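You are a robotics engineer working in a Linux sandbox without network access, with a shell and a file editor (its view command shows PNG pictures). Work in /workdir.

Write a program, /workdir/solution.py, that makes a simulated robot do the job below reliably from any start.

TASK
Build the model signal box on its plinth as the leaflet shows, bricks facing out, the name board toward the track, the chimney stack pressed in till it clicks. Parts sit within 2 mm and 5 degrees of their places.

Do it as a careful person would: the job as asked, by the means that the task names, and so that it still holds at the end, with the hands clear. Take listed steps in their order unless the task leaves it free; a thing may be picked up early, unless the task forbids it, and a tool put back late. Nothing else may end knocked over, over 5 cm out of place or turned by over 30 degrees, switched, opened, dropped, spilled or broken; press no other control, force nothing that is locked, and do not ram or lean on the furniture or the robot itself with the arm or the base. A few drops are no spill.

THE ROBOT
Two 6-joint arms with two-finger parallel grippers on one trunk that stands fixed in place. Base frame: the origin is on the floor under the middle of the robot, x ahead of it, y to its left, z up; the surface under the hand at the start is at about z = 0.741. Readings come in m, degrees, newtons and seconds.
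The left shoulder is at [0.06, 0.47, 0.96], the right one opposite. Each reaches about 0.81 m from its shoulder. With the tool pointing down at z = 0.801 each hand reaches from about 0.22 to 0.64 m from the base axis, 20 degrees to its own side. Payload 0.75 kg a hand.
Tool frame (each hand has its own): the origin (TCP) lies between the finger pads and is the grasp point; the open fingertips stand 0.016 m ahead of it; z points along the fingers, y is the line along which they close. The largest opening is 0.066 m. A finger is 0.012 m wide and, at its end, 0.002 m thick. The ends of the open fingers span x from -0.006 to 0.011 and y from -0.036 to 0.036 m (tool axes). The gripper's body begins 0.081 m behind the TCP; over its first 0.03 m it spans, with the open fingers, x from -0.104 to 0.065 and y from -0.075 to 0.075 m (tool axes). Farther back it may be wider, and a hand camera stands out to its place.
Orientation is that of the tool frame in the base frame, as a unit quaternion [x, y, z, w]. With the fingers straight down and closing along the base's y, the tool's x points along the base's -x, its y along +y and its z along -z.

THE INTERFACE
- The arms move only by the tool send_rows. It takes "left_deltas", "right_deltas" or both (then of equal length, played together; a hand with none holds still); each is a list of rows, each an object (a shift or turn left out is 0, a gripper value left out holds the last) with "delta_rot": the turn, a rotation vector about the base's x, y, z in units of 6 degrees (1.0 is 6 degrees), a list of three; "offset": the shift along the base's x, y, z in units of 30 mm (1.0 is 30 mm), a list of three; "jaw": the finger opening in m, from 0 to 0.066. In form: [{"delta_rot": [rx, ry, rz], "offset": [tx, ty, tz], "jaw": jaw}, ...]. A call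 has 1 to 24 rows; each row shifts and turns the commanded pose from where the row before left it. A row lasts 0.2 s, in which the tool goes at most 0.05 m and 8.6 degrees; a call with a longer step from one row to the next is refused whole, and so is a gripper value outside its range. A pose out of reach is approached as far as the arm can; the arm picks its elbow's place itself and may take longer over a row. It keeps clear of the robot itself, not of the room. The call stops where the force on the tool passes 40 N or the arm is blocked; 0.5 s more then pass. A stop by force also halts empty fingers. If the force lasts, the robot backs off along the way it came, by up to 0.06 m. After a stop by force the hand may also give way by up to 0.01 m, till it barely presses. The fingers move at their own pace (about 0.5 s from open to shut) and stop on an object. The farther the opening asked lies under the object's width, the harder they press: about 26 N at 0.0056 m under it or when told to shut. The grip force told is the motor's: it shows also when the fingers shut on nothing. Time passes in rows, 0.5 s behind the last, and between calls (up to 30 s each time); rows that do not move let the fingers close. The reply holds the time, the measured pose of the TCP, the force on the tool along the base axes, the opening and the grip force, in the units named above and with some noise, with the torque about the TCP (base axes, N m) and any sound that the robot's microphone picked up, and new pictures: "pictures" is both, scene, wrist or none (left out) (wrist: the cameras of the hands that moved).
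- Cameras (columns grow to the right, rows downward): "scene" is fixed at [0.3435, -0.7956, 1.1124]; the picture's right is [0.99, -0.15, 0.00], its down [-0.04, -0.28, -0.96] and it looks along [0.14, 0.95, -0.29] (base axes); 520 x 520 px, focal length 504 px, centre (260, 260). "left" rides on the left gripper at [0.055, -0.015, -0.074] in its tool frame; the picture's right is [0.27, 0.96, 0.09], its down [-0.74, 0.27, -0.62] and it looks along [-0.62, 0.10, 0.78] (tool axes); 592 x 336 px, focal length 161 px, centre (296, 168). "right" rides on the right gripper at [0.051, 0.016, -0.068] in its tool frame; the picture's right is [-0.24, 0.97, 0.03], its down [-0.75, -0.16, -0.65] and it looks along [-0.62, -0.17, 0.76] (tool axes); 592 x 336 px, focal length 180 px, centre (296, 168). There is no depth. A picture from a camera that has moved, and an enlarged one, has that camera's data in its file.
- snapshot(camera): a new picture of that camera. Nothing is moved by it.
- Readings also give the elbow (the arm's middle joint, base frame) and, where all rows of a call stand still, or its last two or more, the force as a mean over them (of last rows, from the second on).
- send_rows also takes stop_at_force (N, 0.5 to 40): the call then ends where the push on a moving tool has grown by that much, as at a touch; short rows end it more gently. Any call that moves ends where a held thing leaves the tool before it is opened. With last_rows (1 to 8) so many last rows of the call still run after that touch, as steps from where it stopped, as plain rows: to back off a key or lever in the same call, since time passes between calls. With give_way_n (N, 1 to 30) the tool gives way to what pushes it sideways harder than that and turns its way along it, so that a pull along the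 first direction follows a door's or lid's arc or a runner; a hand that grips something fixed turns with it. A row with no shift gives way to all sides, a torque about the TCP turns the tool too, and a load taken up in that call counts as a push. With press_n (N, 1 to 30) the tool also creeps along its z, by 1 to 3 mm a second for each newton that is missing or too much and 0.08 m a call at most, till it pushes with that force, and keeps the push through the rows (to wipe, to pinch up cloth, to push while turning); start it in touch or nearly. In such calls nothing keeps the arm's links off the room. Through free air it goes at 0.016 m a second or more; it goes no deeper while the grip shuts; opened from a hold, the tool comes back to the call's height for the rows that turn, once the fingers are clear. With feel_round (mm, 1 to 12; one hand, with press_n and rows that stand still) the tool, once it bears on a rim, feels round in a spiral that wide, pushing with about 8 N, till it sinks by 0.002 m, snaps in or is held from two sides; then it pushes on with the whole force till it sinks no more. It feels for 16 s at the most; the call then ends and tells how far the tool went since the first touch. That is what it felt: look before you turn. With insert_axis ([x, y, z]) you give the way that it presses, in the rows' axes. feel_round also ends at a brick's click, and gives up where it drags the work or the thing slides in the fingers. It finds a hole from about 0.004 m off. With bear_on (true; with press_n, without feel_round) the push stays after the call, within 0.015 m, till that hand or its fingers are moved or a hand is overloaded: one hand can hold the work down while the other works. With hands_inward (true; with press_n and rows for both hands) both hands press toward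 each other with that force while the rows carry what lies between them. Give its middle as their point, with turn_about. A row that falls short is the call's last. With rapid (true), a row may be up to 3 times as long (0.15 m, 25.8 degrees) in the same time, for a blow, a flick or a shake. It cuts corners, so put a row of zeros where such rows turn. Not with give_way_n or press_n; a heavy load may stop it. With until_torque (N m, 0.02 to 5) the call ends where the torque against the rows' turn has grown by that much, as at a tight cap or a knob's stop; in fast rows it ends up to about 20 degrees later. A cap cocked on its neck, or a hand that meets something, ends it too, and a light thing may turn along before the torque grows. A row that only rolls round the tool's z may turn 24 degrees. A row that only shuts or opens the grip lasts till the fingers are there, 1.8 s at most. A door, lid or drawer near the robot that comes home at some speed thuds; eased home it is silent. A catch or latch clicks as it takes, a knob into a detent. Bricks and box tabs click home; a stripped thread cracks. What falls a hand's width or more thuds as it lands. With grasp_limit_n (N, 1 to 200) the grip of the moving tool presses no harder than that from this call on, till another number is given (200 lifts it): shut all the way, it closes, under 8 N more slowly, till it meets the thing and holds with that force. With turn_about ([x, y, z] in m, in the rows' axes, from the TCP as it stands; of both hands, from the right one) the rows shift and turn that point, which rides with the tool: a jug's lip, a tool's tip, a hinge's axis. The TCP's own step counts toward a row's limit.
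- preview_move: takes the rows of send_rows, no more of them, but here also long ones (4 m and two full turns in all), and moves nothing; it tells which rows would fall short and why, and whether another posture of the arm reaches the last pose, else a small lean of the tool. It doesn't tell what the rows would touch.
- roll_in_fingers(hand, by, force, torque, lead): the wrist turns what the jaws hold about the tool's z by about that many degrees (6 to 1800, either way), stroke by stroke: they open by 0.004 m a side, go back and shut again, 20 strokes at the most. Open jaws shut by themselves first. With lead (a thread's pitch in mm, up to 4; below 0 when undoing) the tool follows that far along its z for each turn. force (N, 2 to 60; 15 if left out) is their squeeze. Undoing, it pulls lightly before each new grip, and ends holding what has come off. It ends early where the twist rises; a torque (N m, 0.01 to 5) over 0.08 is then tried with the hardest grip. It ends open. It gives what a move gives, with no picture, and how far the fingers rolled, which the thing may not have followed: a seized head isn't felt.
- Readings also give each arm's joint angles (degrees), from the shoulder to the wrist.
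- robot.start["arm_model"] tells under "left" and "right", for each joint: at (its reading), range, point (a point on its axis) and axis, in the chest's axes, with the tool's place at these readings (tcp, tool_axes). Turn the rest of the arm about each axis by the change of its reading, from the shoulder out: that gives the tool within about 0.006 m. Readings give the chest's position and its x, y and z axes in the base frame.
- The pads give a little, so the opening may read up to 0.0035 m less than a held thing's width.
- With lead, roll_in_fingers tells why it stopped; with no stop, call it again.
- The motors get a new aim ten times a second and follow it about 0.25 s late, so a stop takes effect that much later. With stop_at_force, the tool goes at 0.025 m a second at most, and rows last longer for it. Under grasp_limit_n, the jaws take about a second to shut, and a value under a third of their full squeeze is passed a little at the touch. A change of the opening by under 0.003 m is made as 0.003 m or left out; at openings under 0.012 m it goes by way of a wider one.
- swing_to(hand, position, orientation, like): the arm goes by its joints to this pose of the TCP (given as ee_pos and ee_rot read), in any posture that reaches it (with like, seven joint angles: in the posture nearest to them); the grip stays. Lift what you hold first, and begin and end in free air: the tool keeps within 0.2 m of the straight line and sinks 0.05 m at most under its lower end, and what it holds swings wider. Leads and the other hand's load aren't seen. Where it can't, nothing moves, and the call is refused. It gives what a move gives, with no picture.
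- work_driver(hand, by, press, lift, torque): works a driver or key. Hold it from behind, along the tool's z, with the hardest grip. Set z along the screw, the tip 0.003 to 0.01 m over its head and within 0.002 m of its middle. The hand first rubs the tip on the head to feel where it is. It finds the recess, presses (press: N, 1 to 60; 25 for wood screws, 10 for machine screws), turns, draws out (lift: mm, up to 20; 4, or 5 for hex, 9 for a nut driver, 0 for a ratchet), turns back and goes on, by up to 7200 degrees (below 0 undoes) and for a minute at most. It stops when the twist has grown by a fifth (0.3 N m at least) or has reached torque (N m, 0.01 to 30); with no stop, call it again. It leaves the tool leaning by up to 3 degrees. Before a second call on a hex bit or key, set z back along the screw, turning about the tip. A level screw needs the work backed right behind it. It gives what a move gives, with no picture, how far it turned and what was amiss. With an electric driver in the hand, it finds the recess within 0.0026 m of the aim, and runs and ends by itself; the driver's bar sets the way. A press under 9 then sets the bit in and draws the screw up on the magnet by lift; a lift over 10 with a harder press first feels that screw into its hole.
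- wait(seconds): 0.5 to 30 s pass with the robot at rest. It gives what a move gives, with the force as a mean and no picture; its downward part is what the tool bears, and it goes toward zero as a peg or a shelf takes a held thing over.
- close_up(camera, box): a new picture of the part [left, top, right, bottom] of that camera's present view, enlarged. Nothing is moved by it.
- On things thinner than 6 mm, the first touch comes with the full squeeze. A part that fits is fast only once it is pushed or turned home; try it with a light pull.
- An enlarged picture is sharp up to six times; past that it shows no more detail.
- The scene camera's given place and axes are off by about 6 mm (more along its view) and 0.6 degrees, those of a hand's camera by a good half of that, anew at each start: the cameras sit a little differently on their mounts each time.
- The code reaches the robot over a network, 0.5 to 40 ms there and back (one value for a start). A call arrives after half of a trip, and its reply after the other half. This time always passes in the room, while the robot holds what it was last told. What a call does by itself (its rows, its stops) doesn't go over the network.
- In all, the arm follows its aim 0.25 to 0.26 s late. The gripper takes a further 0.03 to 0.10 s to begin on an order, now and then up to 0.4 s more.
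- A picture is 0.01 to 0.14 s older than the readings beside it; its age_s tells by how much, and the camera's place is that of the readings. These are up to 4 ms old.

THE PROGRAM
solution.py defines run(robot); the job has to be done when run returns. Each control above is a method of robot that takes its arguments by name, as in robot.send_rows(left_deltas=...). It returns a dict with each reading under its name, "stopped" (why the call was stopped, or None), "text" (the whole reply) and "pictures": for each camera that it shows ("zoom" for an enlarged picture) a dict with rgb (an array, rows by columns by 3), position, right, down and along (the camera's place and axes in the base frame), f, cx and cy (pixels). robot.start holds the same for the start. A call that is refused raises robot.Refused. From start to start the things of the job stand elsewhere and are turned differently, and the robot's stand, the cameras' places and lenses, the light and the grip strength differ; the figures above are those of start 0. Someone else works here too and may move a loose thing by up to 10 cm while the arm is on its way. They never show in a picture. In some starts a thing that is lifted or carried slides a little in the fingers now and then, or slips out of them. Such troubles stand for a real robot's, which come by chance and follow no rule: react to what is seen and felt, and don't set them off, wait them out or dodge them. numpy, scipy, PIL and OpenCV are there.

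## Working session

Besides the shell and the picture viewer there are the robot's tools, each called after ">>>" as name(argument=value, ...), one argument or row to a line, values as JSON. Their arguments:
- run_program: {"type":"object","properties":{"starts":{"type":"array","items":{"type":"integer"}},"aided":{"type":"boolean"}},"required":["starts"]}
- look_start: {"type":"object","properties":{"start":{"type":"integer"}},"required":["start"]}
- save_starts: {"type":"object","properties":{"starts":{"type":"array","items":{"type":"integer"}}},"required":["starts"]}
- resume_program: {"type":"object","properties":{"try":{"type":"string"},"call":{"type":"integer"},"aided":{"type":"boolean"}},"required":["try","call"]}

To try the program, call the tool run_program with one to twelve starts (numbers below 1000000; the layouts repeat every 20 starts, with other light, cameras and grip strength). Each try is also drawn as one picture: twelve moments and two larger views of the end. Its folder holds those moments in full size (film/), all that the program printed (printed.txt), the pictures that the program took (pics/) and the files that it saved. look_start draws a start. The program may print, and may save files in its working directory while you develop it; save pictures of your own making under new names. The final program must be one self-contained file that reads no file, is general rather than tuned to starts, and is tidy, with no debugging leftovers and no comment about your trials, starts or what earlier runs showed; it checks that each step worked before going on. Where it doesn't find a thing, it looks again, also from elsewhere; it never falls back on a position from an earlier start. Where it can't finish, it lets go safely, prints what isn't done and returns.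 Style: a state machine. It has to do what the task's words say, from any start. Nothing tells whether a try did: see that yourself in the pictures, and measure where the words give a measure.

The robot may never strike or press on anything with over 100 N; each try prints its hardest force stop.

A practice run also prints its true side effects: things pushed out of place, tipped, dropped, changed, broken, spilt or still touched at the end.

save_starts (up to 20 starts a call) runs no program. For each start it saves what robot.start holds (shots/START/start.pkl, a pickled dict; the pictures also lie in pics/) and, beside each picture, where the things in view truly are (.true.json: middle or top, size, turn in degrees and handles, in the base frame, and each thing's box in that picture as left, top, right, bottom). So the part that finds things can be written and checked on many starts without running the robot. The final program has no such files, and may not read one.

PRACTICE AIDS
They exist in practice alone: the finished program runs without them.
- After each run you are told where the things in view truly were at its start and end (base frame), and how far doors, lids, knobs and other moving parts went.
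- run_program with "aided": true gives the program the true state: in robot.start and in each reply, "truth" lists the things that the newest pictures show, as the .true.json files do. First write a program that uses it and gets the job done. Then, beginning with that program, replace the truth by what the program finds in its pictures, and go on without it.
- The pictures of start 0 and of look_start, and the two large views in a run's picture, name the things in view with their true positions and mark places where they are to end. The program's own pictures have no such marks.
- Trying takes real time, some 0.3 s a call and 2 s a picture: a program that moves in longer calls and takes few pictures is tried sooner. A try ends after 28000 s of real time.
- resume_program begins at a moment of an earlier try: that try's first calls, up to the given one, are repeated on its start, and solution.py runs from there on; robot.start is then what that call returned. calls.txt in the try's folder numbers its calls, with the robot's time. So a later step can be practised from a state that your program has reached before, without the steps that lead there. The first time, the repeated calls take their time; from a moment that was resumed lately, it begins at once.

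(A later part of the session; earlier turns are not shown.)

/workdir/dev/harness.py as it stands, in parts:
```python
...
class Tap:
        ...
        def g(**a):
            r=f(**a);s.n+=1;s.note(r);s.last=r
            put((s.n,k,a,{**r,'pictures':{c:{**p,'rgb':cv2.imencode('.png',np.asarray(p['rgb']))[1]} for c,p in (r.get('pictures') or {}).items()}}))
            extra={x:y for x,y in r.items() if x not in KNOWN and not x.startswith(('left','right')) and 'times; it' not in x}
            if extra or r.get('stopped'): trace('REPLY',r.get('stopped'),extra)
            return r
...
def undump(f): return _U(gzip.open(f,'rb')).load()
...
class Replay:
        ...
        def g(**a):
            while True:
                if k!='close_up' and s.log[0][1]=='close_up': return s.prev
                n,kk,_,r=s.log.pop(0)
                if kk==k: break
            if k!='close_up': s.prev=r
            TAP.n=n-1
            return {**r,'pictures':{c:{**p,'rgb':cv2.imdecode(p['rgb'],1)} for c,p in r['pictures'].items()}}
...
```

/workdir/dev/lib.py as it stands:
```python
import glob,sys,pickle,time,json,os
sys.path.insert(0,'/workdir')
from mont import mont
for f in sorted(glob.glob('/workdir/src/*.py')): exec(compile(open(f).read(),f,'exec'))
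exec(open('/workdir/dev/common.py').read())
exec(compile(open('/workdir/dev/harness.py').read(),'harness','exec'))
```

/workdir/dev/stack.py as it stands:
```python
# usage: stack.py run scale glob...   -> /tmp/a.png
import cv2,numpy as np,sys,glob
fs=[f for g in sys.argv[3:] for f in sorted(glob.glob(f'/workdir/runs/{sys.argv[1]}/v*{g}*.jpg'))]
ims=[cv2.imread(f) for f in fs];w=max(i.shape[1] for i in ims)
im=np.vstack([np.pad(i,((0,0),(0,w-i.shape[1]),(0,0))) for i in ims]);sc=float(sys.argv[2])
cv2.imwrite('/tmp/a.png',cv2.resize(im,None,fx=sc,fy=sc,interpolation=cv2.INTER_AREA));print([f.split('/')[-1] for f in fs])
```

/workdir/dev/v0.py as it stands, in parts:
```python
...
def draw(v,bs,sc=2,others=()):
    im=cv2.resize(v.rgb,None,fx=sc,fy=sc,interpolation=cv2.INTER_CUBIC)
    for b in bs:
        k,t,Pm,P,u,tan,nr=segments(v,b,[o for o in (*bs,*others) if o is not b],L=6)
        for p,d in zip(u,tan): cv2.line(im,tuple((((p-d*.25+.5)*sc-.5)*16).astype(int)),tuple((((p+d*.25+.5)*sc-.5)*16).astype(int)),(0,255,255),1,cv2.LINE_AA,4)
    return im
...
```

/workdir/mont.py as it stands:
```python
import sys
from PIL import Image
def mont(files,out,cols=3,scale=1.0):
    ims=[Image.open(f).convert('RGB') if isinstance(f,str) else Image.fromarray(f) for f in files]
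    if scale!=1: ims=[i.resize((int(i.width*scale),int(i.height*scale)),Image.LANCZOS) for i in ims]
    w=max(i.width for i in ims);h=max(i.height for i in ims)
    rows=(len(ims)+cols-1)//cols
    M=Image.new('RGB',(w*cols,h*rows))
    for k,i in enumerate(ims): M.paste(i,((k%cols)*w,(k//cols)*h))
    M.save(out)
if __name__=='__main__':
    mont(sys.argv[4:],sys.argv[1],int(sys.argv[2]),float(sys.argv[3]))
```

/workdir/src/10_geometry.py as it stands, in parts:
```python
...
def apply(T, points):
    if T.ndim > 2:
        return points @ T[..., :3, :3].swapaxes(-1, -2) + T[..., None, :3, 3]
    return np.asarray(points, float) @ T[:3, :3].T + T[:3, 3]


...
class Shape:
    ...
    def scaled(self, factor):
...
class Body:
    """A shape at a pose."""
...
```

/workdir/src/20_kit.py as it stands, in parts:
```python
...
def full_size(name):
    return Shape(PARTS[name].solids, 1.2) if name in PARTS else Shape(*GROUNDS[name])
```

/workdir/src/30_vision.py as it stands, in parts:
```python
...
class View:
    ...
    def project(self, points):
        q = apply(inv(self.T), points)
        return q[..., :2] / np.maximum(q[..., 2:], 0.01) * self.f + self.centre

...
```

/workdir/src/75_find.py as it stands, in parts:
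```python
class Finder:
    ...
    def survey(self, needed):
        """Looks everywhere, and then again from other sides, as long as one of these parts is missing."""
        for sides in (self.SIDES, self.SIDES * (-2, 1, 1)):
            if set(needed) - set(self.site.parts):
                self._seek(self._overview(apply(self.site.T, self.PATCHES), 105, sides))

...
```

View /tmp/a.png

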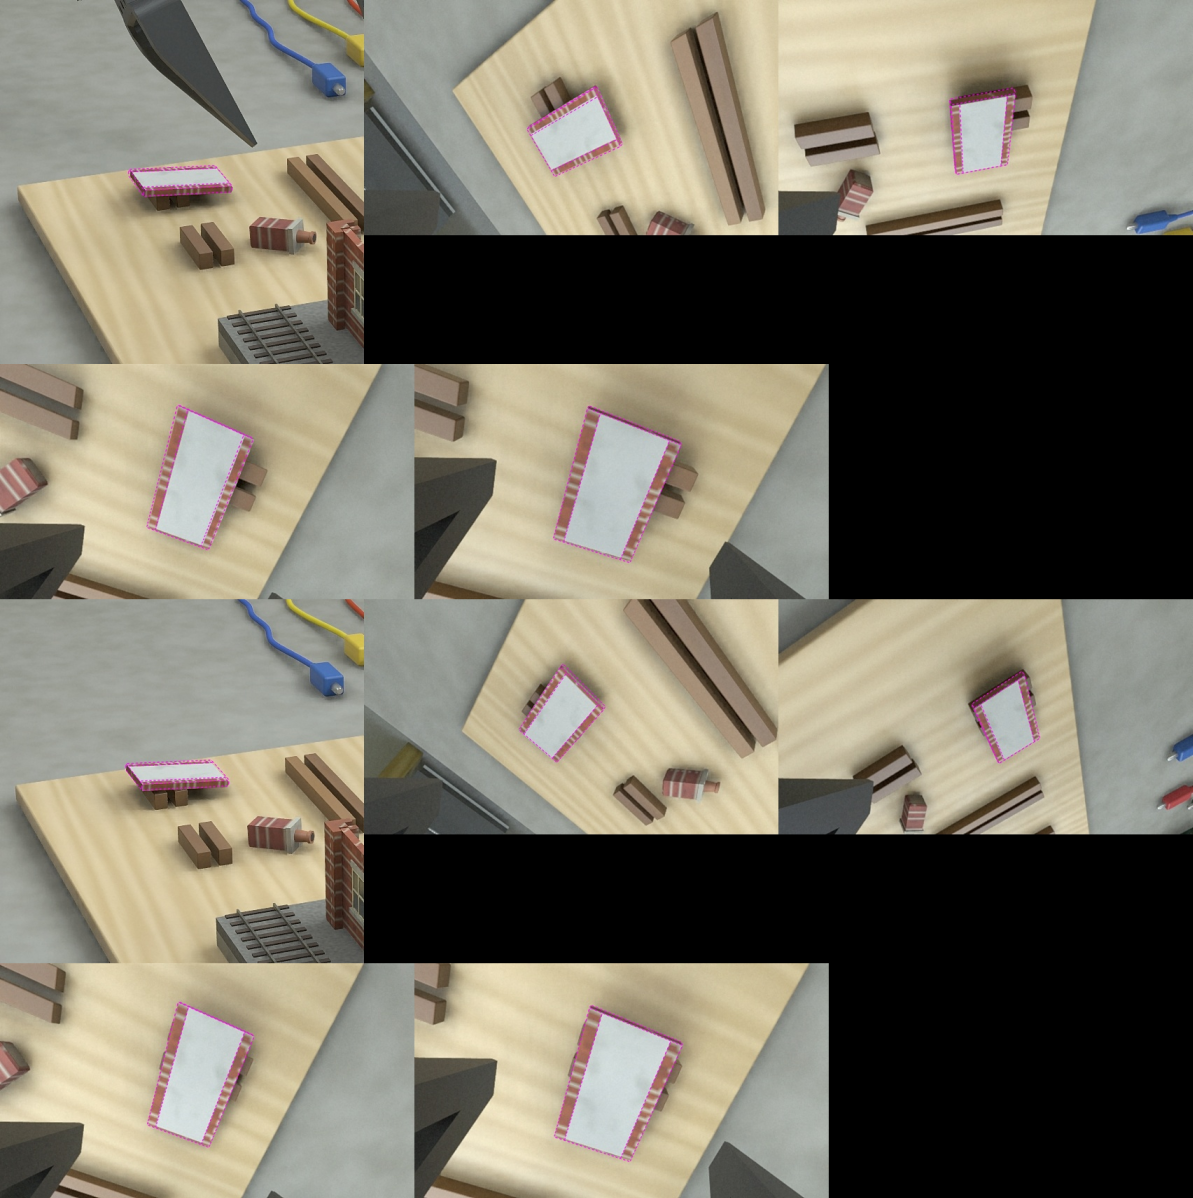

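```bash
cd /workdir && cat dev/harness.py | head -70; cat dev/t41.py; for s in 38 78; do awk '/TEST DROP/{p=1} p' runs/036_start$s/trace.txt | grep -v "stock\|slide" | cut -c1-160 | head -24; done
```

```text
# ---- dev harness
import sys, os, traceback
class Tap:
    def __init__(s,robot,n0=0):
        s.robot=robot;s.start=robot.start;s.Refused=robot.Refused;s.n=n0;s.truth={};s.log=[]
        s.note(robot.start);put(dict(robot.start))
    def note(s,r):
        for t in r.get('truth') or []: s.truth[t['name']]=t
    def __getattr__(s,k):
        f=getattr(s.robot,k)
        def g(**a):
            r=f(**a);s.n+=1;s.note(r);s.last=r
            put((s.n,k,a,{**r,'pictures':{c:{**p,'rgb':cv2.imencode('.png',np.asarray(p['rgb']))[1]} for c,p in (r.get('pictures') or {}).items()}}))
            extra={x:y for x,y in r.items() if x not in KNOWN and not x.startswith(('left','right')) and 'times; it' not in x}
            if extra or r.get('stopped'): trace('REPLY',r.get('stopped'),extra)
            return r
        return g
KNOWN={'stops so far','stopped','text','clock','chest position','chest axes','pictures','arm_model','truth'}
TAP=None
def fmt(x):
    if isinstance(x,(float,np.floating)): return f'{x:.2f}'
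    if isinstance(x,np.ndarray) and x.ndim==1: return '['+' '.join(f'{v:.2f}' for v in x)+']'
    return str(x)
def trace(*a): print(f'#{TAP.n if TAP else 0}',*map(fmt,a),file=open('trace.txt','a') if TAP else None)
class _P(pickle.Pickler):
    def persistent_id(s,o):
        if isinstance(o,Tap): return 'TAP'
        if isinstance(o,type) and o.__module__==__name__ and globals().get(o.__name__) is o: return o.__name__
    def reducer_override(s,o):
        if isinstance(o,View):
            o=copy.copy(o);o._cache={};return o.__reduce_ex__(4)
        if isinstance(o,(Relief,Planner)): return type(None),()
        return NotImplemented
class _U(pickle.Unpickler):
    def persistent_load(s,k): return globals()[k]
import gzip
def dump(o,f):
    with gzip.open(f,'wb',1) as h: _P(h).dump(o)
def undump(f): return _U(gzip.open(f,'rb')).load()
def keep(tag,*o): dump(o,f'k{TAP.n:04d}_{tag}.pkl')
def show(tag,views,bodies,others=()):
    ims=[draw(v,bodies,1,others) for v in views];h=max(i.shape[0] for i in ims)
    cv2.imwrite(f'v{TAP.n:04d}_{tag}.jpg',np.hstack([np.pad(i,((0,h-i.shape[0]),(0,0),(0,0))) for i in ims])[...,::-1])
def truth_of(name): return TAP.truth[TN.get(name,name)]

class Replay:
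    Refused=ValueError
    def __init__(s,d,n=0):
        s.start,log=read_log(d);s.log=[l for l in log if l[0]>n]
    def __getattr__(s,k):
        def g(**a):
            while True:
                if k!='close_up' and s.log[0][1]=='close_up': return s.prev
                n,kk,_,r=s.log.pop(0)
                if kk==k: break
            if k!='close_up': s.prev=r
            TAP.n=n-1
            return {**r,'pictures':{c:{**p,'rgb':cv2.imdecode(p['rgb'],1)} for c,p in r['pictures'].items()}}
        return g
def save_log(): pass
def put(o):
    if not os.getcwd().endswith('/dev'):
        with open('log.pkl','ab') as h: pickle.dump(o,h)
def read_log(d):
    h=open(f'/workdir/runs/{d}/log.pkl','rb');s=pickle.load(h);L=[]
    if isinstance(s,tuple): return s
    while h.peek(1): L.append(pickle.load(h))
    return s,L

from lib import *
job,_=undump(sys.argv[1]);site=job.site;n=job.name
T=site.parts[n].T
P=Planner(site,job.rig.arms.values(),n);t=time.time()
s=P.plan(T);print(n,s.cost,s.width,s.opening,np.degrees(np.arccos(-s.pick[2,2])),time.time()-t)
#683 TROUBLE TEST DROP
#683 STATE RECOVER floor t 1499 cpu 274 MB 432
#691 STATE SURVEY floor t 1511 cpu 274 MB 432
#718 seek floor floor 0.45 0.29 [-22.44 11.02 25.95]
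#718 seek floor floor 0.00 0.00 [455.51 184.89 -10.14]
#718 seek floor floor -0.12 -0.12 [8.17 55.15 -6.46]
#798 seek floor floor 0.30 0.30 [453.71 187.84 6.06]
#798 seek floor floor 0.37 0.37 [380.83 -151.84 -4.24]
#803 seek floor floor 0.90 1.50 [231.61 -182.39 -2.23]
#803 STATE INSPECT floor t 1773 cpu 324 MB 469
#804 TROUBLE no hand can get a look there
#804 STATE RECOVER floor t 1775 cpu 324 MB 469
#808 STATE SURVEY floor t 1781 cpu 325 MB 469
#818 STATE INSPECT floor t 1787 cpu 326 MB 469
#819 TROUBLE no hand can get a look there
#819 STATE RECOVER floor t 1789 cpu 326 MB 469
#821 STATE SURVEY floor t 1790 cpu 326 MB 469
#831 STATE INSPECT floor t 1796 cpu 327 MB 469
#832 TROUBLE no hand can get a look there
#832 STATE RECOVER floor t 1797 cpu 328 MB 469
#834 STATE SURVEY floor t 1798 cpu 328 MB 469
#844 STATE INSPECT floor t 1803 cpu 329 MB 469
#845 TROUBLE no hand can get a look there
#845 STATE RECOVER floor t 1804 cpu 330 MB 469
#903 TROUBLE TEST DROP
#903 STATE RECOVER stove t 1957 cpu 342 MB 455
#911 STATE SURVEY stove t 1970 cpu 342 MB 455
#931 seek stove stove 1.25 1.24 [105.20 -162.51 2.16]
#931 STATE INSPECT stove t 1998 cpu 348 MB 455
#936 inspect stove stove 1.25 [-4.93 8.14 2.50 2.07 -8.72 179.54]
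#936 TROUBLE neither hand can take the stove
#936 STATE RECOVER stove t 2034 cpu 377 MB 461
#940 STATE SURVEY stove t 2053 cpu 377 MB 461
#947 STATE INSPECT stove t 2056 cpu 378 MB 461
#953 inspect stove stove 0.90 [-14.62 -5.69 36.48 -13.19 -145.13 -71.60]
#953 TROUBLE the stove is not where it was
#953 STATE RECOVER stove t 2069 cpu 382 MB 461
#957 STATE SURVEY stove t 2076 cpu 382 MB 461
#964 TROUBLE no hand can get a look there
#964 STATE RECOVER stove t 2081 cpu 383 MB 461
#966 STATE SURVEY stove t 2082 cpu 383 MB 461
#1053 seek stove stove 1.07 1.65 [165.39 -151.87 21.40]
#1053 STATE INSPECT stove t 2229 cpu 405 MB 521
#1064 inspect stove stove 1.53 [2.76 -6.30 34.54 -169.80 -8.03 4.69]
#1064 TROUBLE neither hand can take the stove
#1064 STATE RECOVER stove t 2311 cpu 442 MB 521
#1068 STATE SURVEY stove t 2331 cpu 443 MB 521
#1075 STATE INSPECT stove t 2334 cpu 443 MB 521
```

```bash
cd /workdir/dev && python stack.py 036_start38 0.55 0718 0803 && cp /tmp/a.png /tmp/b.png && python stack.py 036_start78 0.55 0931 0936 1053 && python -c "
import cv2,numpy as np
a,b=cv2.imread('/tmp/b.png'),cv2.imread('/tmp/a.png');w=max(a.shape[1],b.shape[1])
cv2.imwrite('/tmp/a.png',np.vstack([np.pad(i,((0,0),(0,w-i.shape[1]),(0,0))) for i in (a,b)]))"; cat ../src/30_vision.py | sed -n '1,/^class Outline/p'; ls -la ../runs/036_start38/log.pkl
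```

```text
['v0718_examine.jpg', 'v0803_examine.jpg']
['v0931_examine.jpg', 'v0936_examine.jpg', 'v1053_examine.jpg']


# ---------------------------------------------------------------------------------------------
# Matching shapes with pictures
# ---------------------------------------------------------------------------------------------

def sample(image, pixels):
    """The image's values at an array of pixel positions; zero outside it."""
    flat = np.asarray(pixels, np.float32).reshape(len(pixels), -1, 2)
    return cv2.remap(image, flat, None, cv2.INTER_LINEAR).reshape(pixels.shape[:-1] + image.shape[2:])


class View:
    """A picture, its camera's pose and lens, and the pieces of the robot that stand in its way."""

    def __init__(self, camera, rgb, f, centre, T, blockers=()):
        self.camera, self.rgb, self.f, self.centre, self.T = camera, rgb, f, centre, T
        self.blockers = list(blockers)
        self.size = np.array(rgb.shape[1::-1])
        self.cast = np.zeros(3, np.float32)
        self.free = np.ones(rgb.shape[:2], np.float32)
        self.grounds = dict.fromkeys((WOOD, TABLE), np.ones(rgb.shape[:2], np.uint8))
        self._cache = {}

    def _cached(self, key, make):
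        if key not in self._cache:
            self._cache[key] = make()
        return self._cache[key]

    def forget(self):
        """Drops all that has been worked out from the picture."""
        self._cache.clear()

    @property
    def eye(self):
        return self.T[:3, 3]

    @property
    def smooth(self):
        return self._cached('smooth', lambda: cv2.GaussianBlur(self.rgb.astype(np.float32), (0, 0), 0.7))

    @property
    def tones(self):
        """Redness, blueness and brightness, on a log scale."""
        mix = np.array([[1, -1, 0], [0, -1, 1], [1 / 3, 1 / 3, 1 / 3]])
        return self._cached('tones', lambda: cv2.transform(np.log(self.smooth + 10), mix))

    def move(self, motion):
        self.T, self.blockers = motion @ self.T, [body.moved(motion) for body in self.blockers]
        return self

    def moved(self, motion):
        return copy.copy(self).move(motion)

    def project(self, points):
        q = apply(inv(self.T), points)
        return q[..., :2] / np.maximum(q[..., 2:], 0.01) * self.f + self.centre

    def pixels_per_mm(self, point):
        return self.f / max((point - self.eye) @ self.T[:3, 2], 30)

    def frames(self, points, border=3):
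        pixels = self.project(points)
        return ((pixels > border) & (pixels < self.size - 1 - border)).all(-1)

    def sees(self, points, bodies):
        seen = np.ones(len(points), bool)
        for body in bodies:
            seen[seen] = ~body.hides(points[seen], self.eye)
        return seen

    def reduced(self, factor):
        """The same view with pixels about that many times as large."""
        factor = 2 ** (max(round(2 * np.log2(factor)), 0) / 2)

        def shrunk(image):
            return cv2.resize(image, None, fx=1 / factor, fy=1 / factor, interpolation=cv2.INTER_AREA)

        def make():
            small = View(self.camera, shrunk(self.rgb), self.f / factor, (self.centre + 0.5) / factor - 0.5, self.T)
            small.cast, small.free = self.cast, shrunk(self.free)
            small.grounds = {material: shrunk(region) for material, region in self.grounds.items()}
            return small

        small = self._cached(factor, make)
        small.T, small.blockers = self.T, self.blockers
        return small

    def _cover(self, lumps):
        covered = np.zeros(self.free.shape, np.uint8)
        for corners in lumps:
            if ((corners - self.eye) @ self.T[:3, 2]).min() > 0:
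                outline = np.clip(self.project(corners), -3e4, 3e4).round().astype(np.int32)
                cv2.fillConvexPoly(covered, cv2.convexHull(outline), 1)
        return covered

    def mask(self, bodies, grounds=()):
        """Leaves the pixels that these bodies and the blockers cover out of all searches. The materials of
        the grounds count as background wherever these are; the table does so round the board."""
        rim = np.ones((5, 5))
        lumps = [apply(body.T, corners) for body in (*self.blockers, *bodies) for corners in body.shape.lumps]
        self.free = np.float32(1 - cv2.dilate(self._cover(lumps), rim))
        if grounds:
            coats = [(material, apply(body.T, corners)) for body in grounds for material, corners in body.shape.coats]
            regions = {k: self._cover(corners for material, corners in coats if material == k) for k in dict(coats)}
            regions[TABLE] = 1 - regions[WOOD]
            self.grounds = {k: cv2.dilate(region, rim, iterations=2) for k, region in regions.items() if region.any()}
        self.forget()

    def balance(self, bodies):
        """Finds the picture's exposure and colour cast from the bodies that it is known to show."""
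        differences = []
        for body in bodies:
            points, looks, _ = facets(self, body, bodies, 6000, True)
            if len(points):
                pixels = self.project(points)
                differences += list((sample(self.tones, pixels) - LOOK_TONES[looks])[sample(self.free, pixels) > 0.9])
        if len(differences) < 10:
            differences = self.tones[self.free == self.free.max()][::20] - LOOK_TONES[0]
        self.cast = np.median(differences, 0).astype(np.float32)
        self.forget()

    def _likeness(self, look):
        spread = LOOK_SPREADS[look]
        mix = np.c_[np.diag(1 / spread), -(LOOK_TONES[look] + self.cast) / spread]
        distance = cv2.transform(np.square(cv2.transform(self.tones, mix)), np.ones((1, 3)))
        return np.float32(1 / spread.prod()) / np.square(np.square(1 + distance / 6))

    def _background(self, but):
        return self._cached(('background', but), lambda: sum(
            region * self._likeness(2 * k + side) for k, region in self.grounds.items() for side in (0, 1) if k != but))

    def evidence(self, look):
        """From 1 where a pixel has that look to -1 where it has that of the background."""
        def make():
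            own, ground = self._likeness(look), self._background(look // 2 if look // 2 in (WOOD, TABLE) else None)
            return (own - ground - 20) / (own + ground + 40) * self.free

        return self._cached(('evidence', look), make)

    @property
    def grain(self):
        """The strength of the edges, as a vector at twice the angle of their normal."""
        def make():
            image = np.log(self.smooth + 25)
            gx, gy = cv2.Sobel(image, -1, 1, 0), cv2.Sobel(image, -1, 0, 1)
            xx, xy, yy = (cv2.transform(m, np.ones((1, 3))) for m in (gx * gx, gx * gy, gy * gy))
            return np.dstack([xx - yy, 2 * xy]) * (self.free / (xx + yy + 0.5))[..., None]

        return self._cached('grain', make)


def facets(view, body, bodies, most, framed):
    """Points of the body's surface that face the camera, with their looks and apparent shares of it."""
    shape = body.shape
    points, normals = apply(body.T, shape.points[:most]), shape.facing[:most] @ body.T[:3, :3].T
    slant = np.sum(normals * unit(view.eye - points), 1)
    keep = (slant > 0.15) & (view.frames(points) if framed else True)
    keep[keep] = view.sees(points[keep], bodies)
    looks = 2 * shape.materials[:most] + (normals[:, 2] < 0.5)
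    return points[keep], looks[keep], slant[keep] / len(points)


class Outline:ls: cannot access '../runs/036_start38/log.pkl': No such file or directory
```

View /tmp/a.png

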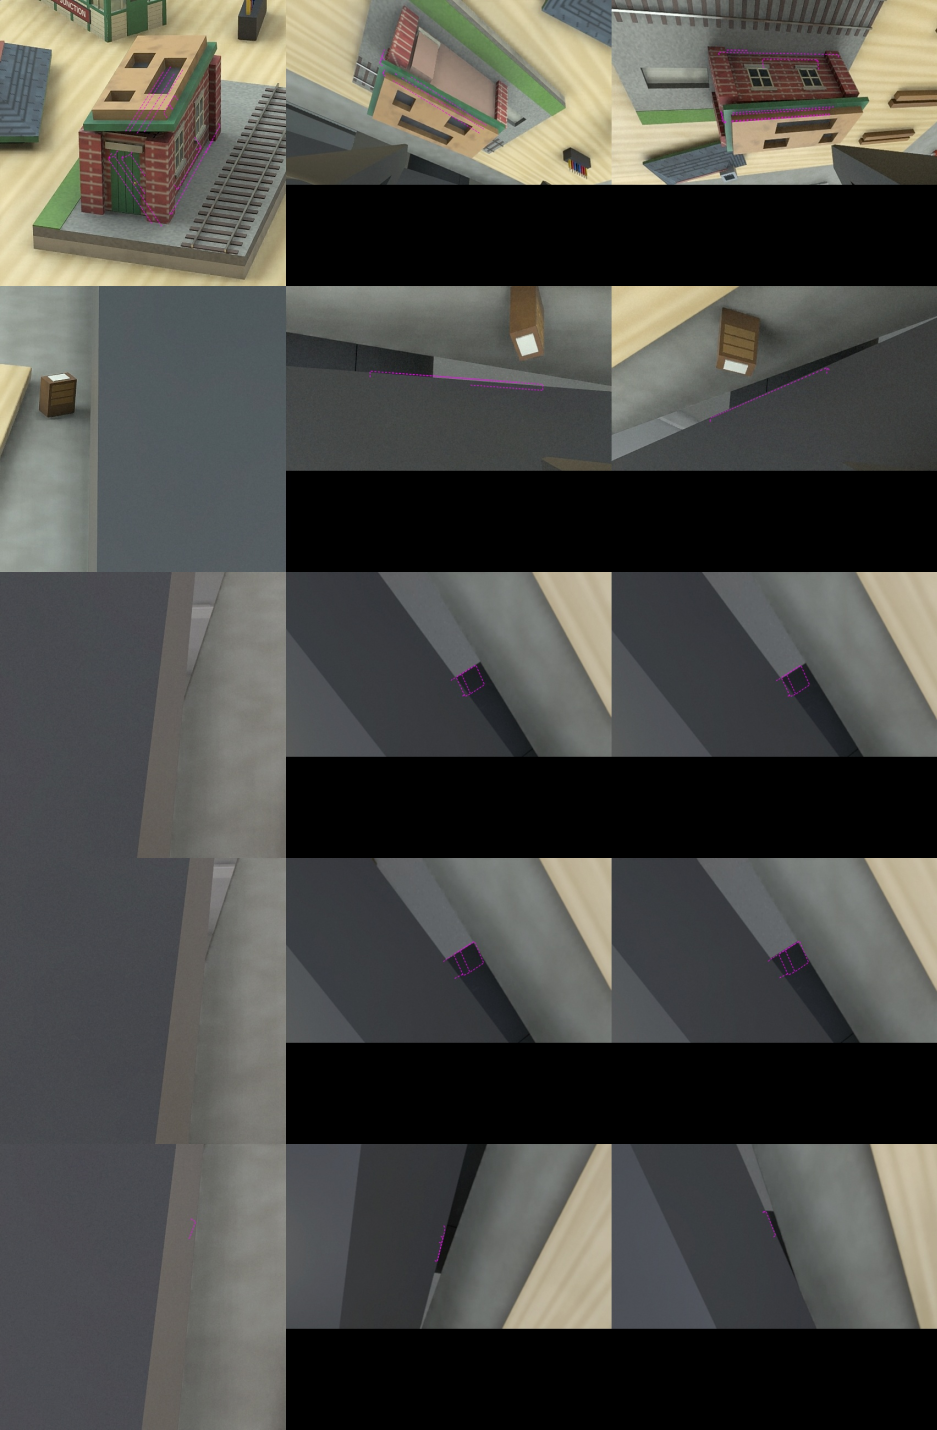

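```bash
cd /workdir && sed -n '/^class Outline/,$p' src/30_vision.py
```

```text
class Outline:
    """Pieces of a body's edges, each some pixels long, that a view can see past the given bodies."""

    def __init__(self, view, body, bodies, length, framed=True):
        shape = body.shape
        ends = apply(body.T, shape.ends)
        span = np.linalg.norm(np.diff(view.project(ends), axis=1)[:, 0], axis=1)
        count = np.where(span > 2.5, np.clip(np.round(span / length), 1, 150), 0).astype(int)
        k = np.repeat(np.arange(len(count)), count)
        steps = (ends[k, 1] - ends[k, 0]) / count[k, None]
        points = ends[k, 0] + steps * (np.arange(len(k)) - (np.cumsum(count) - count)[k] + 0.5)[:, None]
        normals = shape.normals[k] @ body.T[:3, :3].T
        facing = np.einsum('nkj,nj->nk', normals, view.eye - points) > 0
        bend = np.sum(normals[:, 0] * normals[:, 1], 1)
        rounded = (bend > 0.9) & (bend < 0.999) & facing.all(1)
        keep = facing.any(1) & ~rounded & view.frames(points, 4 if framed else -view.size.min())
        keep[keep] = view.sees(points[keep], bodies)
        self.points, self.runs = points[keep], k[keep]
        self.pixels = view.project(self.points)
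        self.along = (view.project(self.points + 0.01 * steps[keep]) - self.pixels) * 100
        self.across = unit(self.along) @ np.array([[0, 1], [-1, 0]])
        crease = facing[keep].all(1) & (shape.sides[self.runs, 0] == shape.sides[self.runs, 1])
        self.weights = np.minimum(np.linalg.norm(self.along, axis=1) / length, 1) * np.where(crease, 0.5, 1)
        self.weights[shape.sides[self.runs, 0] == SLEEPER] *= 0.2    # one looks like the next

    def steps_nearby(self, view, reach):
        """The steps in colour across each piece: how far off they lie and how clear they are."""
        across, along = np.arange(-reach - 2, reach + 3), np.linspace(-0.4, 0.4, 5)
        grid = (self.pixels[:, None, None] + self.along[:, None, None] * along[:, None, None]
                + self.across[:, None, None] * across[:, None])
        profile = sample(view.smooth, np.clip(grid, 0, view.size - 1)).mean(1)
        slope = np.linalg.norm((profile[:, 2:] - profile[:, :-2]) / (profile.mean(1, keepdims=True) + 25), axis=2)
        before, at, after = slope[:, :-2], slope[:, 1:-1], slope[:, 2:]
        peak = (at >= before) & (at > after) & (at > 0.04)
        fraction = np.where(peak, 0.5 * (before - after) / np.minimum(before - 2 * at + after, -1e-6), 0)
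        return across[2:-2] + fraction, np.where(peak, at / (at + 0.15), 0)


def sweep(views, bodies, motions, step, others=(), blend=(0.5, 1)):
    """How well the bodies match the views, in a blend of colours and edges, after each of these motions."""
    total, weight = np.zeros(len(motions)), np.full(len(motions), 0.3)
    for whole, body in itertools.product(views, bodies):
        scale = whole.pixels_per_mm(body.middle)
        inside = np.flatnonzero(whole.frames(apply(motions, body.middle[None])[:, 0], -0.5 * body.shape.radius * scale))
        if not len(inside):
            continue
        view = whole.reduced(step * scale / 2)
        lens = np.array([[view.f, 0, view.centre[0]], [0, view.f, view.centre[1]], [0, 0, 1]]) @ inv(view.T)[:3]
        lenses = np.ascontiguousarray((lens @ motions[inside]).transpose(1, 2, 0), np.float32)

        def read(image, points):
            u, v, w = np.c_[points, np.ones(len(points))].astype(np.float32) @ lenses
            w = np.maximum(w, 1)
            return cv2.remap(image, u / w, v / w, cv2.INTER_LINEAR)

        points, looks, areas = facets(view, body, (*bodies, *others), 400 if len(motions) > 1 else 6000, False)
        length = max(3.0, body.shape.radius * view.pixels_per_mm(body.middle) / 6)
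        outline = Outline(view, body, (*bodies, *others), length, False)
        if len(points) < 10 or len(outline.points) < 5:
            continue
        colour = sum(areas[looks == k] @ read(view.evidence(k), points[looks == k]) for k in set(looks))
        nx, ny = outline.across.T
        wanted = np.c_[nx * nx - ny * ny, 2 * nx * ny] * (outline.weights / outline.weights.sum())[:, None]
        edges = np.einsum('nmk,nk->m', read(view.grain, outline.points), wanted.astype(np.float32))
        broadness = min(7 * areas.sum(), 1)
        total[inside] += broadness * (blend[0] * colour / areas.sum() + blend[1] * edges)
        weight[inside] += broadness * read(view.free, points[::4]).mean(0)
    return total / weight


def grid(anchor, reach, step, turns=(0,), lifts=(0,)):
    """Motions that shift things over a disc in the anchor's x and y, turn them about its z and
    lift them along it."""
    marks = np.arange(-(reach // step), reach // step + 1) * step
    spots = [(x, y, z) for x in marks for y in marks for z in lifts if np.hypot(x, y) <= reach + step / 2]
    local = np.tile([turn(Z, degrees) for degrees in turns], (len(spots), 1, 1))
    local[:, :3, 3] = np.repeat(spots, len(turns), 0)
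    return anchor @ local @ inv(anchor)


def scan(views, bodies, starts, motions, step, others=()):
    """For each motion to start with, the best one to follow it: scores and whole motions, the best first."""
    found = []
    for start in starts:
        scores = sweep(views, [body.moved(start) for body in bodies], motions, step, others)
        found.append((scores.max(), motions[scores.argmax()] @ start))
    return sorted(found, key=lambda item: -item[0])


class Freedom:
    """A small motion that some bodies and views may have made together. It is known to about
    `spread`: three shifts along the anchor's axes and three turns about them, in degrees."""

    def __init__(self, members, anchor, spread):
        self.members, self.anchor = members, anchor
        self.spread = np.r_[spread[:3], np.radians(spread[3:])]


def unsteady(views, factor=1):
    """The freedoms that stand for how well the cameras' poses are known."""
    return [Freedom([view], view.T, factor * np.repeat((0.3, 0.03) if view.camera == 'scene' else (0.6, 0.15), 3))
            for view in views]


class Fit:
    """The motions that lay some bodies' edges on those in the views. The first freedom is the main
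    one and begins with `start`."""

    def __init__(self, views, bodies, others, freedoms, reaches=(8, 6, 4, 3, 2), start=STILL):
        self.freedoms, self.x = freedoms, np.zeros((len(freedoms), 6))
        self.x[0] = twist(inv(freedoms[0].anchor) @ start @ freedoms[0].anchor)
        prior = np.diag(1 / np.concatenate([freedom.spread for freedom in freedoms]) ** 2)
        self.information, self.tallies = prior, {}
        for reach in reaches:
            moved = {thing: thing.moved(self.motion_of(thing)) for thing in (*views, *bodies)}
            rows = {(view, body): row for view in views for body in bodies
                    if (row := self._rows(view, body, moved, [*map(moved.get, bodies), *others], reach))}
            if not rows:
                break
            slopes, offsets, clarity, weights = (np.concatenate(c) for c in zip(*rows.values()))
            change, each = np.zeros(self.x.size), np.arange(len(slopes))
            for width in np.geomspace(reach / 2, max(reach / 5, 0.6), 6):
                votes = clarity / (1 + ((offsets - (slopes @ change)[:, None]) / width) ** 2 / 2) ** 2
                best = votes.argmax(1)
                trust = votes[each, best] * weights / width ** 2
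                self.information = slopes.T * trust @ slopes + prior
                pull = slopes.T @ (trust * offsets[each, best]) - prior @ self.x.ravel()
                change = np.linalg.solve(self.information, pull)
            self.x = np.array([twist(untwist(step) @ untwist(x)) for step, x in zip(change.reshape(-1, 6), self.x)])
            firsts = np.cumsum([0, *(len(row[0]) for row in rows.values())])[:-1]
            self.tallies = dict(zip(rows, np.add.reduceat(np.c_[weights * (votes[each, best] > 0.1), weights], firsts)))

    def _rows(self, view, body, moved, hiding, reach):
        camera = moved[view]
        outline = Outline(camera, moved[body], (*camera.blockers, *hiding), 12)
        if not len(outline.points):
            return None
        q = apply(inv(camera.T), outline.points)
        pull = np.c_[outline.across, -np.sum(outline.across * q[:, :2], 1) / q[:, 2]] * (camera.f / q[:, 2:])
        slopes = np.zeros((len(q), len(self.freedoms), 6))
        for k, freedom in enumerate(self.freedoms):
            if sign := (body in freedom.members) - (view in freedom.members):
                local = sign * pull @ camera.T[:3, :3].T @ freedom.anchor[:3, :3]
                slopes[:, k] = np.c_[local, np.cross(apply(inv(freedom.anchor), outline.points), local)]
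        return slopes.reshape(len(q), -1), *outline.steps_nearby(view, reach), outline.weights

    def _motions(self):
        return [freedom.anchor @ untwist(x) @ inv(freedom.anchor) for freedom, x in zip(self.freedoms, self.x)]

    @property
    def motion(self):
        return self._motions()[0]

    def motion_of(self, thing):
        motions = [motion for motion, freedom in zip(self._motions(), self.freedoms) if thing in freedom.members]
        return functools.reduce(np.matmul, motions, STILL)

    def tally(self, *things):
        """How many pieces of edge, of these bodies and in these views, were found and how many sought."""
        return sum((tally for pair, tally in self.tallies.items() if set(things) <= set(pair)), np.zeros(2))

    def share_of(self, *things):
        found, sought = self.tally(*things)
        return found / (sought + 1)

    @property
    def share(self):
        return self.share_of()


def best_fit(starts, *terms):
    """The best of the fits that begin with these motions; a very good one ends the search."""
    best = None
    for start in starts:
        fit = Fit(*terms, start=start)
        if not best or fit.share > best.share + 0.01:
            best = fit
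        if best.share > 0.85:
            break
    return best


def nudges(T, size):
    """No motion, then shifts either way along the axes of a pose."""
    return [STILL, *(shift(sign * size * axis) for axis in T[:3, :3].T for sign in (1, -1))]
```

```bash
cd /workdir/dev && awk '/TEST DROP/{p=1} p' ../runs/036_start71/trace.txt | grep -v "stock\|slide" | cut -c1-160 | head -12; ls ../runs/036_start71/v*examine* | tr '\n' ' '; awk '/TEST DROP/{p=1} p' ../runs/036_start74/trace.txt | grep -v "stock\|slide\|RECOVER\|SURVEY" | cut -c1-160 | head -34
```

```text
#403 TROUBLE TEST DROP
#403 STATE RECOVER two-window wall t 948 cpu 203 MB 496
#411 STATE SURVEY two-window wall t 959 cpu 204 MB 496
#432 seek two-window wall two-window wall 0.03 0.03 [133.04 180.53 -5.55]
#432 seek two-window wall two-window wall 0.05 0.05 [133.52 180.88 -6.95]
#432 seek two-window wall two-window wall 0.05 0.05 [133.52 180.88 -6.95]
#507 seek two-window wall two-window wall 0.07 0.07 [276.78 181.08 2.53]
#507 seek two-window wall two-window wall -0.03 -0.03 [-426.17 194.81 -31.14]
#507 seek two-window wall two-window wall 0.01 0.01 [196.00 171.38 5.54]
#599 seek two-window wall two-window wall 1.02 0.48 [159.94 156.70 3.38]
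#599 seek two-window wall two-window wall 0.39 0.39 [-471.31 201.51 -22.84]
#599 seek two-window wall two-window wall 0.07 0.07 [53.07 -60.89 5.51]
../runs/036_start71/v0206_examine.jpg ../runs/036_start71/v0217_examine.jpg ../runs/036_start71/v0240_examine.jpg ../runs/036_start71/v0249_examine.jpg ../runs/036_start71/v0358_examine.jpg ../runs/036_start71/v0369_examine.jpg ../runs/036_start71/v0599_examine.jpg ../runs/036_start71/v0606_examine.jpg ../runs/036_start71/v0789_examine.jpg ../runs/036_start71/v0972_examine.jpg ../runs/036_start71/v1155_examine.jpg #464 TROUBLE TEST DROP
#498 seek one-window wall one-window wall 0.57 0.40 [-30.12 -0.28 27.45]
#498 seek one-window wall one-window wall 0.38 0.38 [237.68 217.73 -5.75]
#498 seek one-window wall one-window wall 0.38 0.38 [109.76 272.18 -7.81]
#577 seek one-window wall one-window wall 1.53 1.53 [231.71 8.18 6.15]
#577 STATE INSPECT one-window wall t 1311 cpu 295 MB 442
#592 inspect one-window wall door wall 1.34 [2.38 0.05 0.96 -0.21 0.34 -0.66]
#592 TROUBLE the one-window wall is not where it was
#619 seek one-window wall one-window wall 0.85 0.93 [-267.69 -30.64 0.74]
#619 STATE INSPECT one-window wall t 1394 cpu 316 MB 442
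#635 inspect one-window wall door wall 1.29 [0.13 -1.39 45.73 0.27 179.91 -0.23]
#635 TROUBLE the one-window wall is not where it was
#662 seek one-window wall one-window wall 1.19 1.24 [251.33 51.35 8.24]
#662 STATE INSPECT one-window wall t 1467 cpu 332 MB 442
#676 inspect one-window wall door wall 1.38 [-0.06 -0.03 0.06 -0.03 0.01 -0.27]
#676 TROUBLE the one-window wall is not where it was
#703 seek one-window wall one-window wall 0.81 0.92 [-267.65 -30.54 0.60]
#703 STATE INSPECT one-window wall t 1549 cpu 349 MB 442
#718 inspect one-window wall door wall 1.13 [-1.68 -0.86 46.49 1.51 179.76 -0.27]
#718 TROUBLE the one-window wall is not where it was
#739 seek one-window wall one-window wall 1.67 1.67 [229.29 4.35 5.88]
#739 STATE INSPECT one-window wall t 1618 cpu 365 MB 442
#754 inspect one-window wall door wall 1.32 [0.17 0.01 0.43 0.11 -0.03 -0.00]
#754 TROUBLE the one-window wall is not where it was
#781 seek one-window wall one-window wall 0.79 0.89 [-267.68 -30.66 0.68]
#781 seek one-window wall one-window wall 0.25 0.25 [-265.37 48.45 18.93]
#781 seek one-window wall one-window wall 0.25 0.25 [-265.37 48.45 18.93]
#868 seek one-window wall one-window wall 0.91 0.90 [-267.65 -30.58 0.77]
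#879 seek one-window wall one-window wall 0.70 0.68 [1.91 143.70 -2.08]
#879 seek one-window wall one-window wall 0.35 0.35 [253.25 278.66 -10.33]
#977 seek one-window wall one-window wall 1.12 0.76 [-267.57 -32.08 0.48]
#986 seek one-window wall one-window wall 0.81 0.65 [183.41 64.52 -13.01]
#995 seek one-window wall one-window wall 0.66 0.83 [-38.36 112.12 16.79]
#1003 STATE INSPECT one-window wall t 2216 cpu 497 MB 621
```

```bash
cd /workdir/dev && cat > st2.py <<'E'
# usage: st2.py scale run:call ...   -> /tmp/a.png
import cv2,numpy as np,sys,glob
fs=[f for g in sys.argv[2:] for f in sorted(glob.glob('/workdir/runs/%s/v*%s*.jpg'%tuple(g.split(':'))))]
ims=[cv2.imread(f) for f in fs];w=max(i.shape[1] for i in ims)
im=np.vstack([np.pad(i,((0,0),(0,w-i.shape[1]),(0,0))) for i in ims]);sc=float(sys.argv[1])
cv2.imwrite('/tmp/a.png',cv2.resize(im,None,fx=sc,fy=sc,interpolation=cv2.INTER_AREA));print([f.split('/')[-1] for f in fs])
E
python st2.py 0.6 036_start71:0606 036_start74:0498 036_start74:0619 036_start74:058 036_start74:1003; sed -n '/#1003 STATE INSPECT/,/#1060/p' ../runs/036_start74/trace.txt | cut -c1-150 | head -20
```

```text
['v0606_examine.jpg', 'v0498_examine.jpg', 'v0619_examine.jpg', 'v0583_examine.jpg', 'v2058_held.jpg', 'v1003_examine.jpg']
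#1003 STATE INSPECT one-window wall t 2216 cpu 497 MB 621
#1014 inspect one-window wall one-window wall 0.96 [-0.09 0.03 0.15 -0.09 0.07 0.10]
#1021   slide 48 0.74 [0.13 0.04 0.07]
#1021 slid 0.79 [-0.21 -0.03 -0.01] 0.74 [-0.02 0.07 -0.06] 0.81 [-0.38 -0.28 0.14] 0.83 [-0.42 -0.03 0.34] plays
#1021 SEATED one-window wall 0.84 0.44 [0.32 -0.06 0.05 -0.49 -0.13 0.01] 0.31 scan 0.42 [0.00 0.00 0.00]
#1021 STATE SURVEY door wall t 2268 cpu 509 MB 621
#1024   slide 9 0.73 [0.04 -0.38 -0.09]
#1025   slide 48 0.85 [0.09 -0.02 -0.08]
#1026   stock roof 0.88 0.84
#1027   stock floor 0.61 0.60
#1028   stock cabin -0.03 0.49
#1029   stock stairs 0.53 0.54
#1030   stock lever frame 0.54 0.56
#1031   stock stove 0.69 0.69
#1032   stock desk 0.55 0.58
#1033   stock door wall 0.00 0.00
#1034   stock chimney 0.49 0.50
#1040 seek cabin cabin 1.63 1.63 [-31.69 104.04 0.44]
#1040 STATE INSPECT door wall t 2311 cpu 522 MB 621
#1048 EMPTY door wall 0.32 [-15.34 13.49 10.04 42.74 -33.07 97.60]
```

View /tmp/a.png

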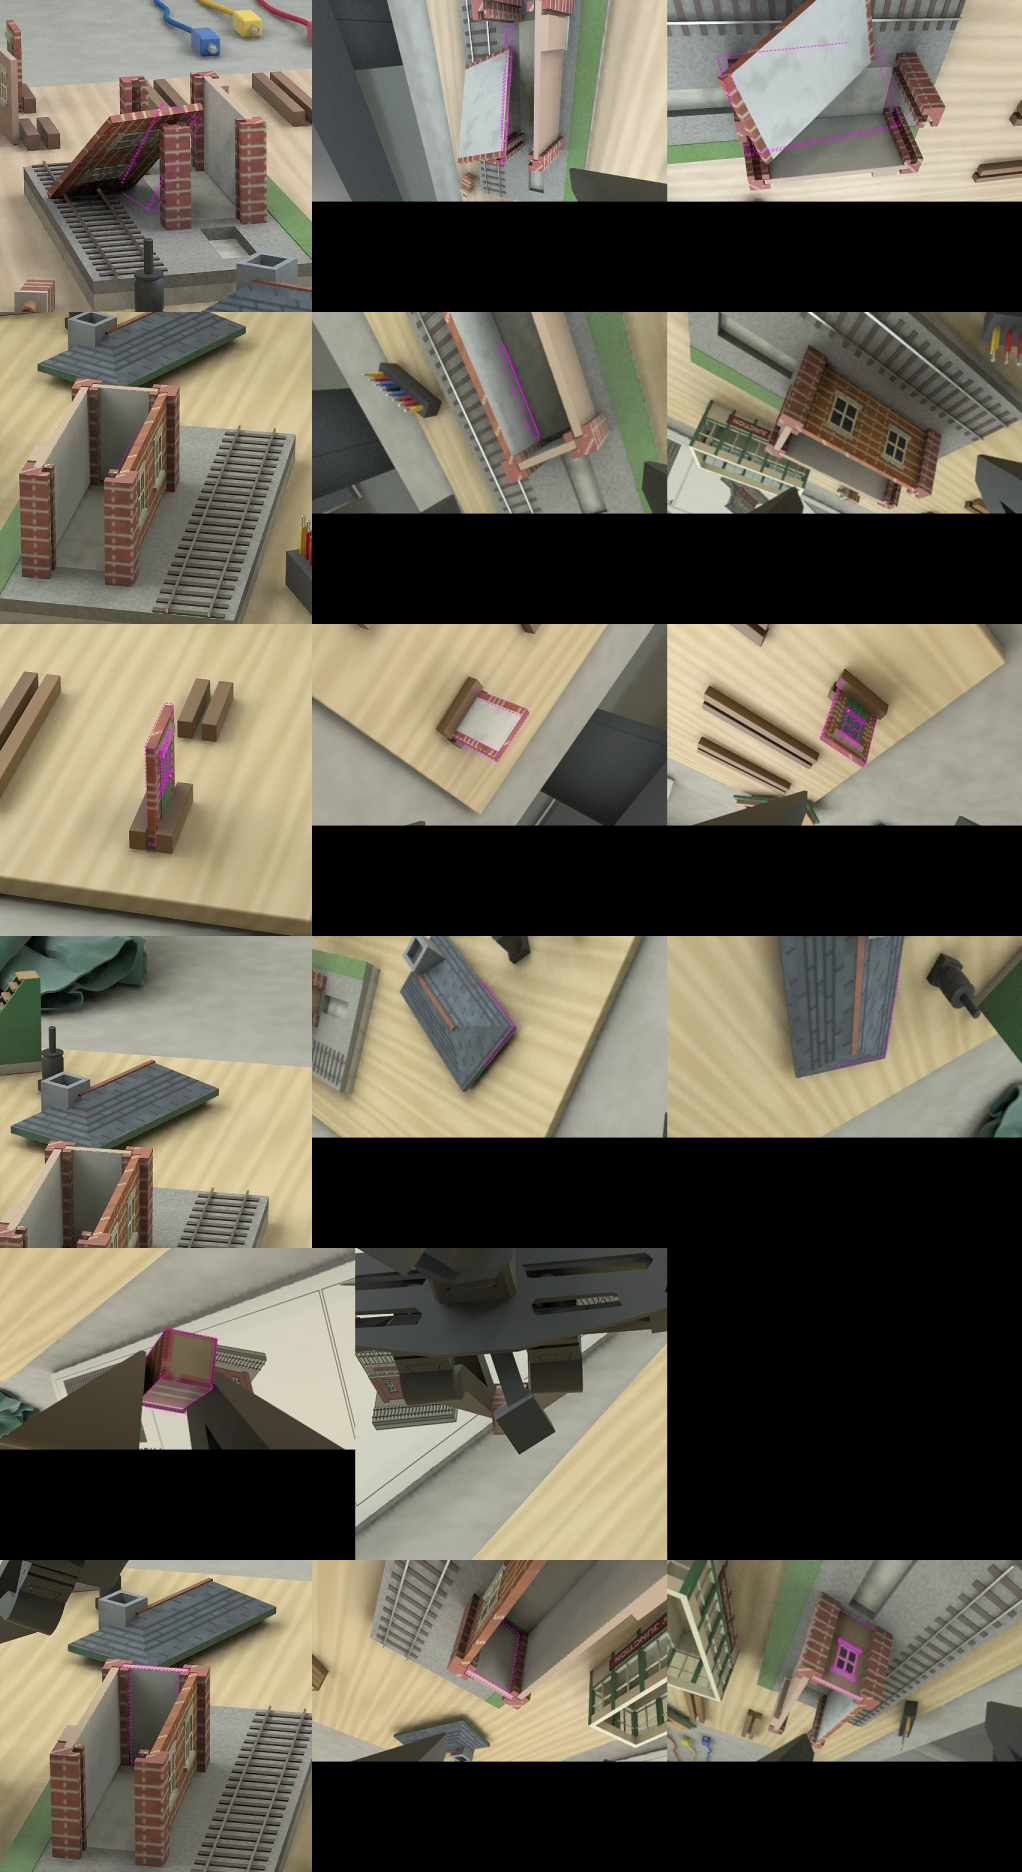

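```bash
cd /workdir; ls -la runs/00[67]*/data.pkl; find runs -name "*.pkl" -size +3M | head -20; cat dev/lib.py; sed -n '/^def draw/,/^def [a-ce-z]/p' dev/common.py; cat dev/dat.py | head -30
```

```text
runs/018_start7/survey.pkl
runs/018_start3/survey.pkl
runs/021_start18/survey.pkl
runs/021_start18/log.pkl
runs/016_start13/survey.pkl
runs/020_start15/inspect0256.pkl
runs/020_start15/survey.pkl
runs/021_start16/survey.pkl
runs/021_start16/log.pkl
runs/027_start77/log.pkl
runs/018_start4/inspect0275.pkl
runs/018_start4/inspect0627.pkl
runs/018_start4/inspect0164.pkl
runs/018_start4/survey.pkl
runs/021_start17/inspect0183.pkl
runs/021_start17/inspect0248.pkl
runs/021_start17/inspect0190.pkl
runs/021_start17/inspect0176.pkl
runs/021_start17/survey.pkl
runs/021_start17/inspect0262.pkl
import glob,sys,pickle,time,json,os
sys.path.insert(0,'/workdir')
from mont import mont
for f in sorted(glob.glob('/workdir/src/*.py')): exec(compile(open(f).read(),f,'exec'))
exec(open('/workdir/dev/common.py').read())
exec(compile(open('/workdir/dev/harness.py').read(),'harness','exec'))
def draw(v,bs,sc=1,others=(),g=0.75):
    im=cv2.resize((255*(v.rgb/255.)**g).astype(np.uint8),None,fx=sc,fy=sc,interpolation=cv2.INTER_CUBIC)
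    for i,b in enumerate(bs):
        o=Outline(v,b,(*v.blockers,*bs,*others),6)
        for p,d in zip(o.pixels,o.along): cv2.line(im,tuple((((p-d*.25+.5)*sc-.5)*16).astype(int)),tuple((((p+d*.25+.5)*sc-.5)*16).astype(int)),(0,255,255) if i else (255,0,255),1,cv2.LINE_AA,4)
    return im
def true_body(site,name,t):
import pickle,sys,numpy as np,cv2
sys.path.insert(0,'/workdir')
from mont import mont
def load(s,run='006'): return pickle.load(open(f'/workdir/runs/{run}_start{s}/data.pkl','rb'))ls: cannot access 'runs/00[67]*/data.pkl': No such file or directory
```

```bash
cd /workdir/dev && export OMP_NUM_THREADS=1 && cat > t54.py <<'E'
from lib import *
ims=[]
for f in ['018_start7','018_start3','021_start18','021_start17']:
    o=undump(f'/workdir/runs/{f}/survey.pkl')
    site=[x for x in o if isinstance(x,Site)] or [x.site for x in o if hasattr(x,'site')];site=site[0]
    views=[x for x in o if isinstance(x,list) and x and isinstance(x[0],View)][0]
    b=Body(full_size('board').scaled(site.scale),site.T);p=apply(site.T,np.array([-235,30,0])*site.scale)
    v=min((v for v in views if v.camera!='scene'),key=lambda v:np.abs(v.project(p)/v.size-.5).max())
    ims.append(draw(v,[b],1.3));print(f,site.scale)
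cv2.imwrite('/tmp/a.png',np.vstack([np.hstack([cv2.resize(i,(770,437)) for i in ims[k:k+2]]) for k in (0,2)])[...,::-1])
E
python t54.py
```

```text
Traceback (most recent call last):
  File "/workdir/dev/t54.py", line 6, in <module>
    views=[x for x in o if isinstance(x,list) and x and isinstance(x[0],View)][0]
          ~~~~~~~~~~~~~~~~~~~~~~~~~~~~~~~~~~~~~~~~~~~~~~~~~~~~~~~~~~~~~~~~~~~~^^^
IndexError: list index out of range
```

```bash
cd /workdir/dev && export OMP_NUM_THREADS=1 && python -c "
from lib import *
for f in ['018_start7','021_start18']:
    o=undump(f'/workdir/runs/{f}/survey.pkl');print([(type(x).__name__, type(x[0]).__name__ if isinstance(x,list) else '') for x in o])"; ls ../runs/*/survey.pkl
```

```text
[('Site', ''), ('list', 'list'), ('dict', ''), ('ndarray', '')]
[('Site', ''), ('list', 'list'), ('dict', ''), ('ndarray', '')]
../runs/016_start13/survey.pkl
../runs/016_start19/survey.pkl
../runs/017_start13/survey.pkl
../runs/017_start19/survey.pkl
../runs/017_start2/survey.pkl
../runs/017_start6/survey.pkl
../runs/018_start0/survey.pkl
../runs/018_start1/survey.pkl
../runs/018_start10/survey.pkl
../runs/018_start11/survey.pkl
../runs/018_start3/survey.pkl
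../runs/018_start4/survey.pkl
../runs/018_start5/survey.pkl
../runs/018_start7/survey.pkl
../runs/018_start8/survey.pkl
../runs/018_start9/survey.pkl
../runs/020_start12/survey.pkl
../runs/020_start14/survey.pkl
../runs/020_start15/survey.pkl
../runs/021_start16/survey.pkl
../runs/021_start17/survey.pkl
../runs/021_start18/survey.pkl
```

```bash
cd /workdir/dev && export OMP_NUM_THREADS=1 && cat > t54.py <<'E'
from lib import *
ims=[]
for f in ['018_start7','018_start3','021_start18','021_start17']:
    site,vs,_,_=undump(f'/workdir/runs/{f}/survey.pkl')
    views=[v for l in vs for v in l]
    b=Body(full_size('board').scaled(site.scale),site.T);p=apply(site.T,np.array([-235,30,0])*site.scale)
    v=min((v for v in views if v.camera!='scene'),key=lambda v:np.abs(v.project(p)/v.size-.5).max())
    ims.append(draw(v,[b],1.3));print(f,site.scale)
cv2.imwrite('/tmp/a.png',np.vstack([np.hstack([cv2.resize(i,(770,437)) for i in ims[k:k+2]]) for k in (0,2)])[...,::-1])
E
python t54.py
```

```text
018_start7 0.9634042112456017
018_start3 0.9626789278065077
021_start18 0.9232939306332443
021_start17 0.971772915315489
```

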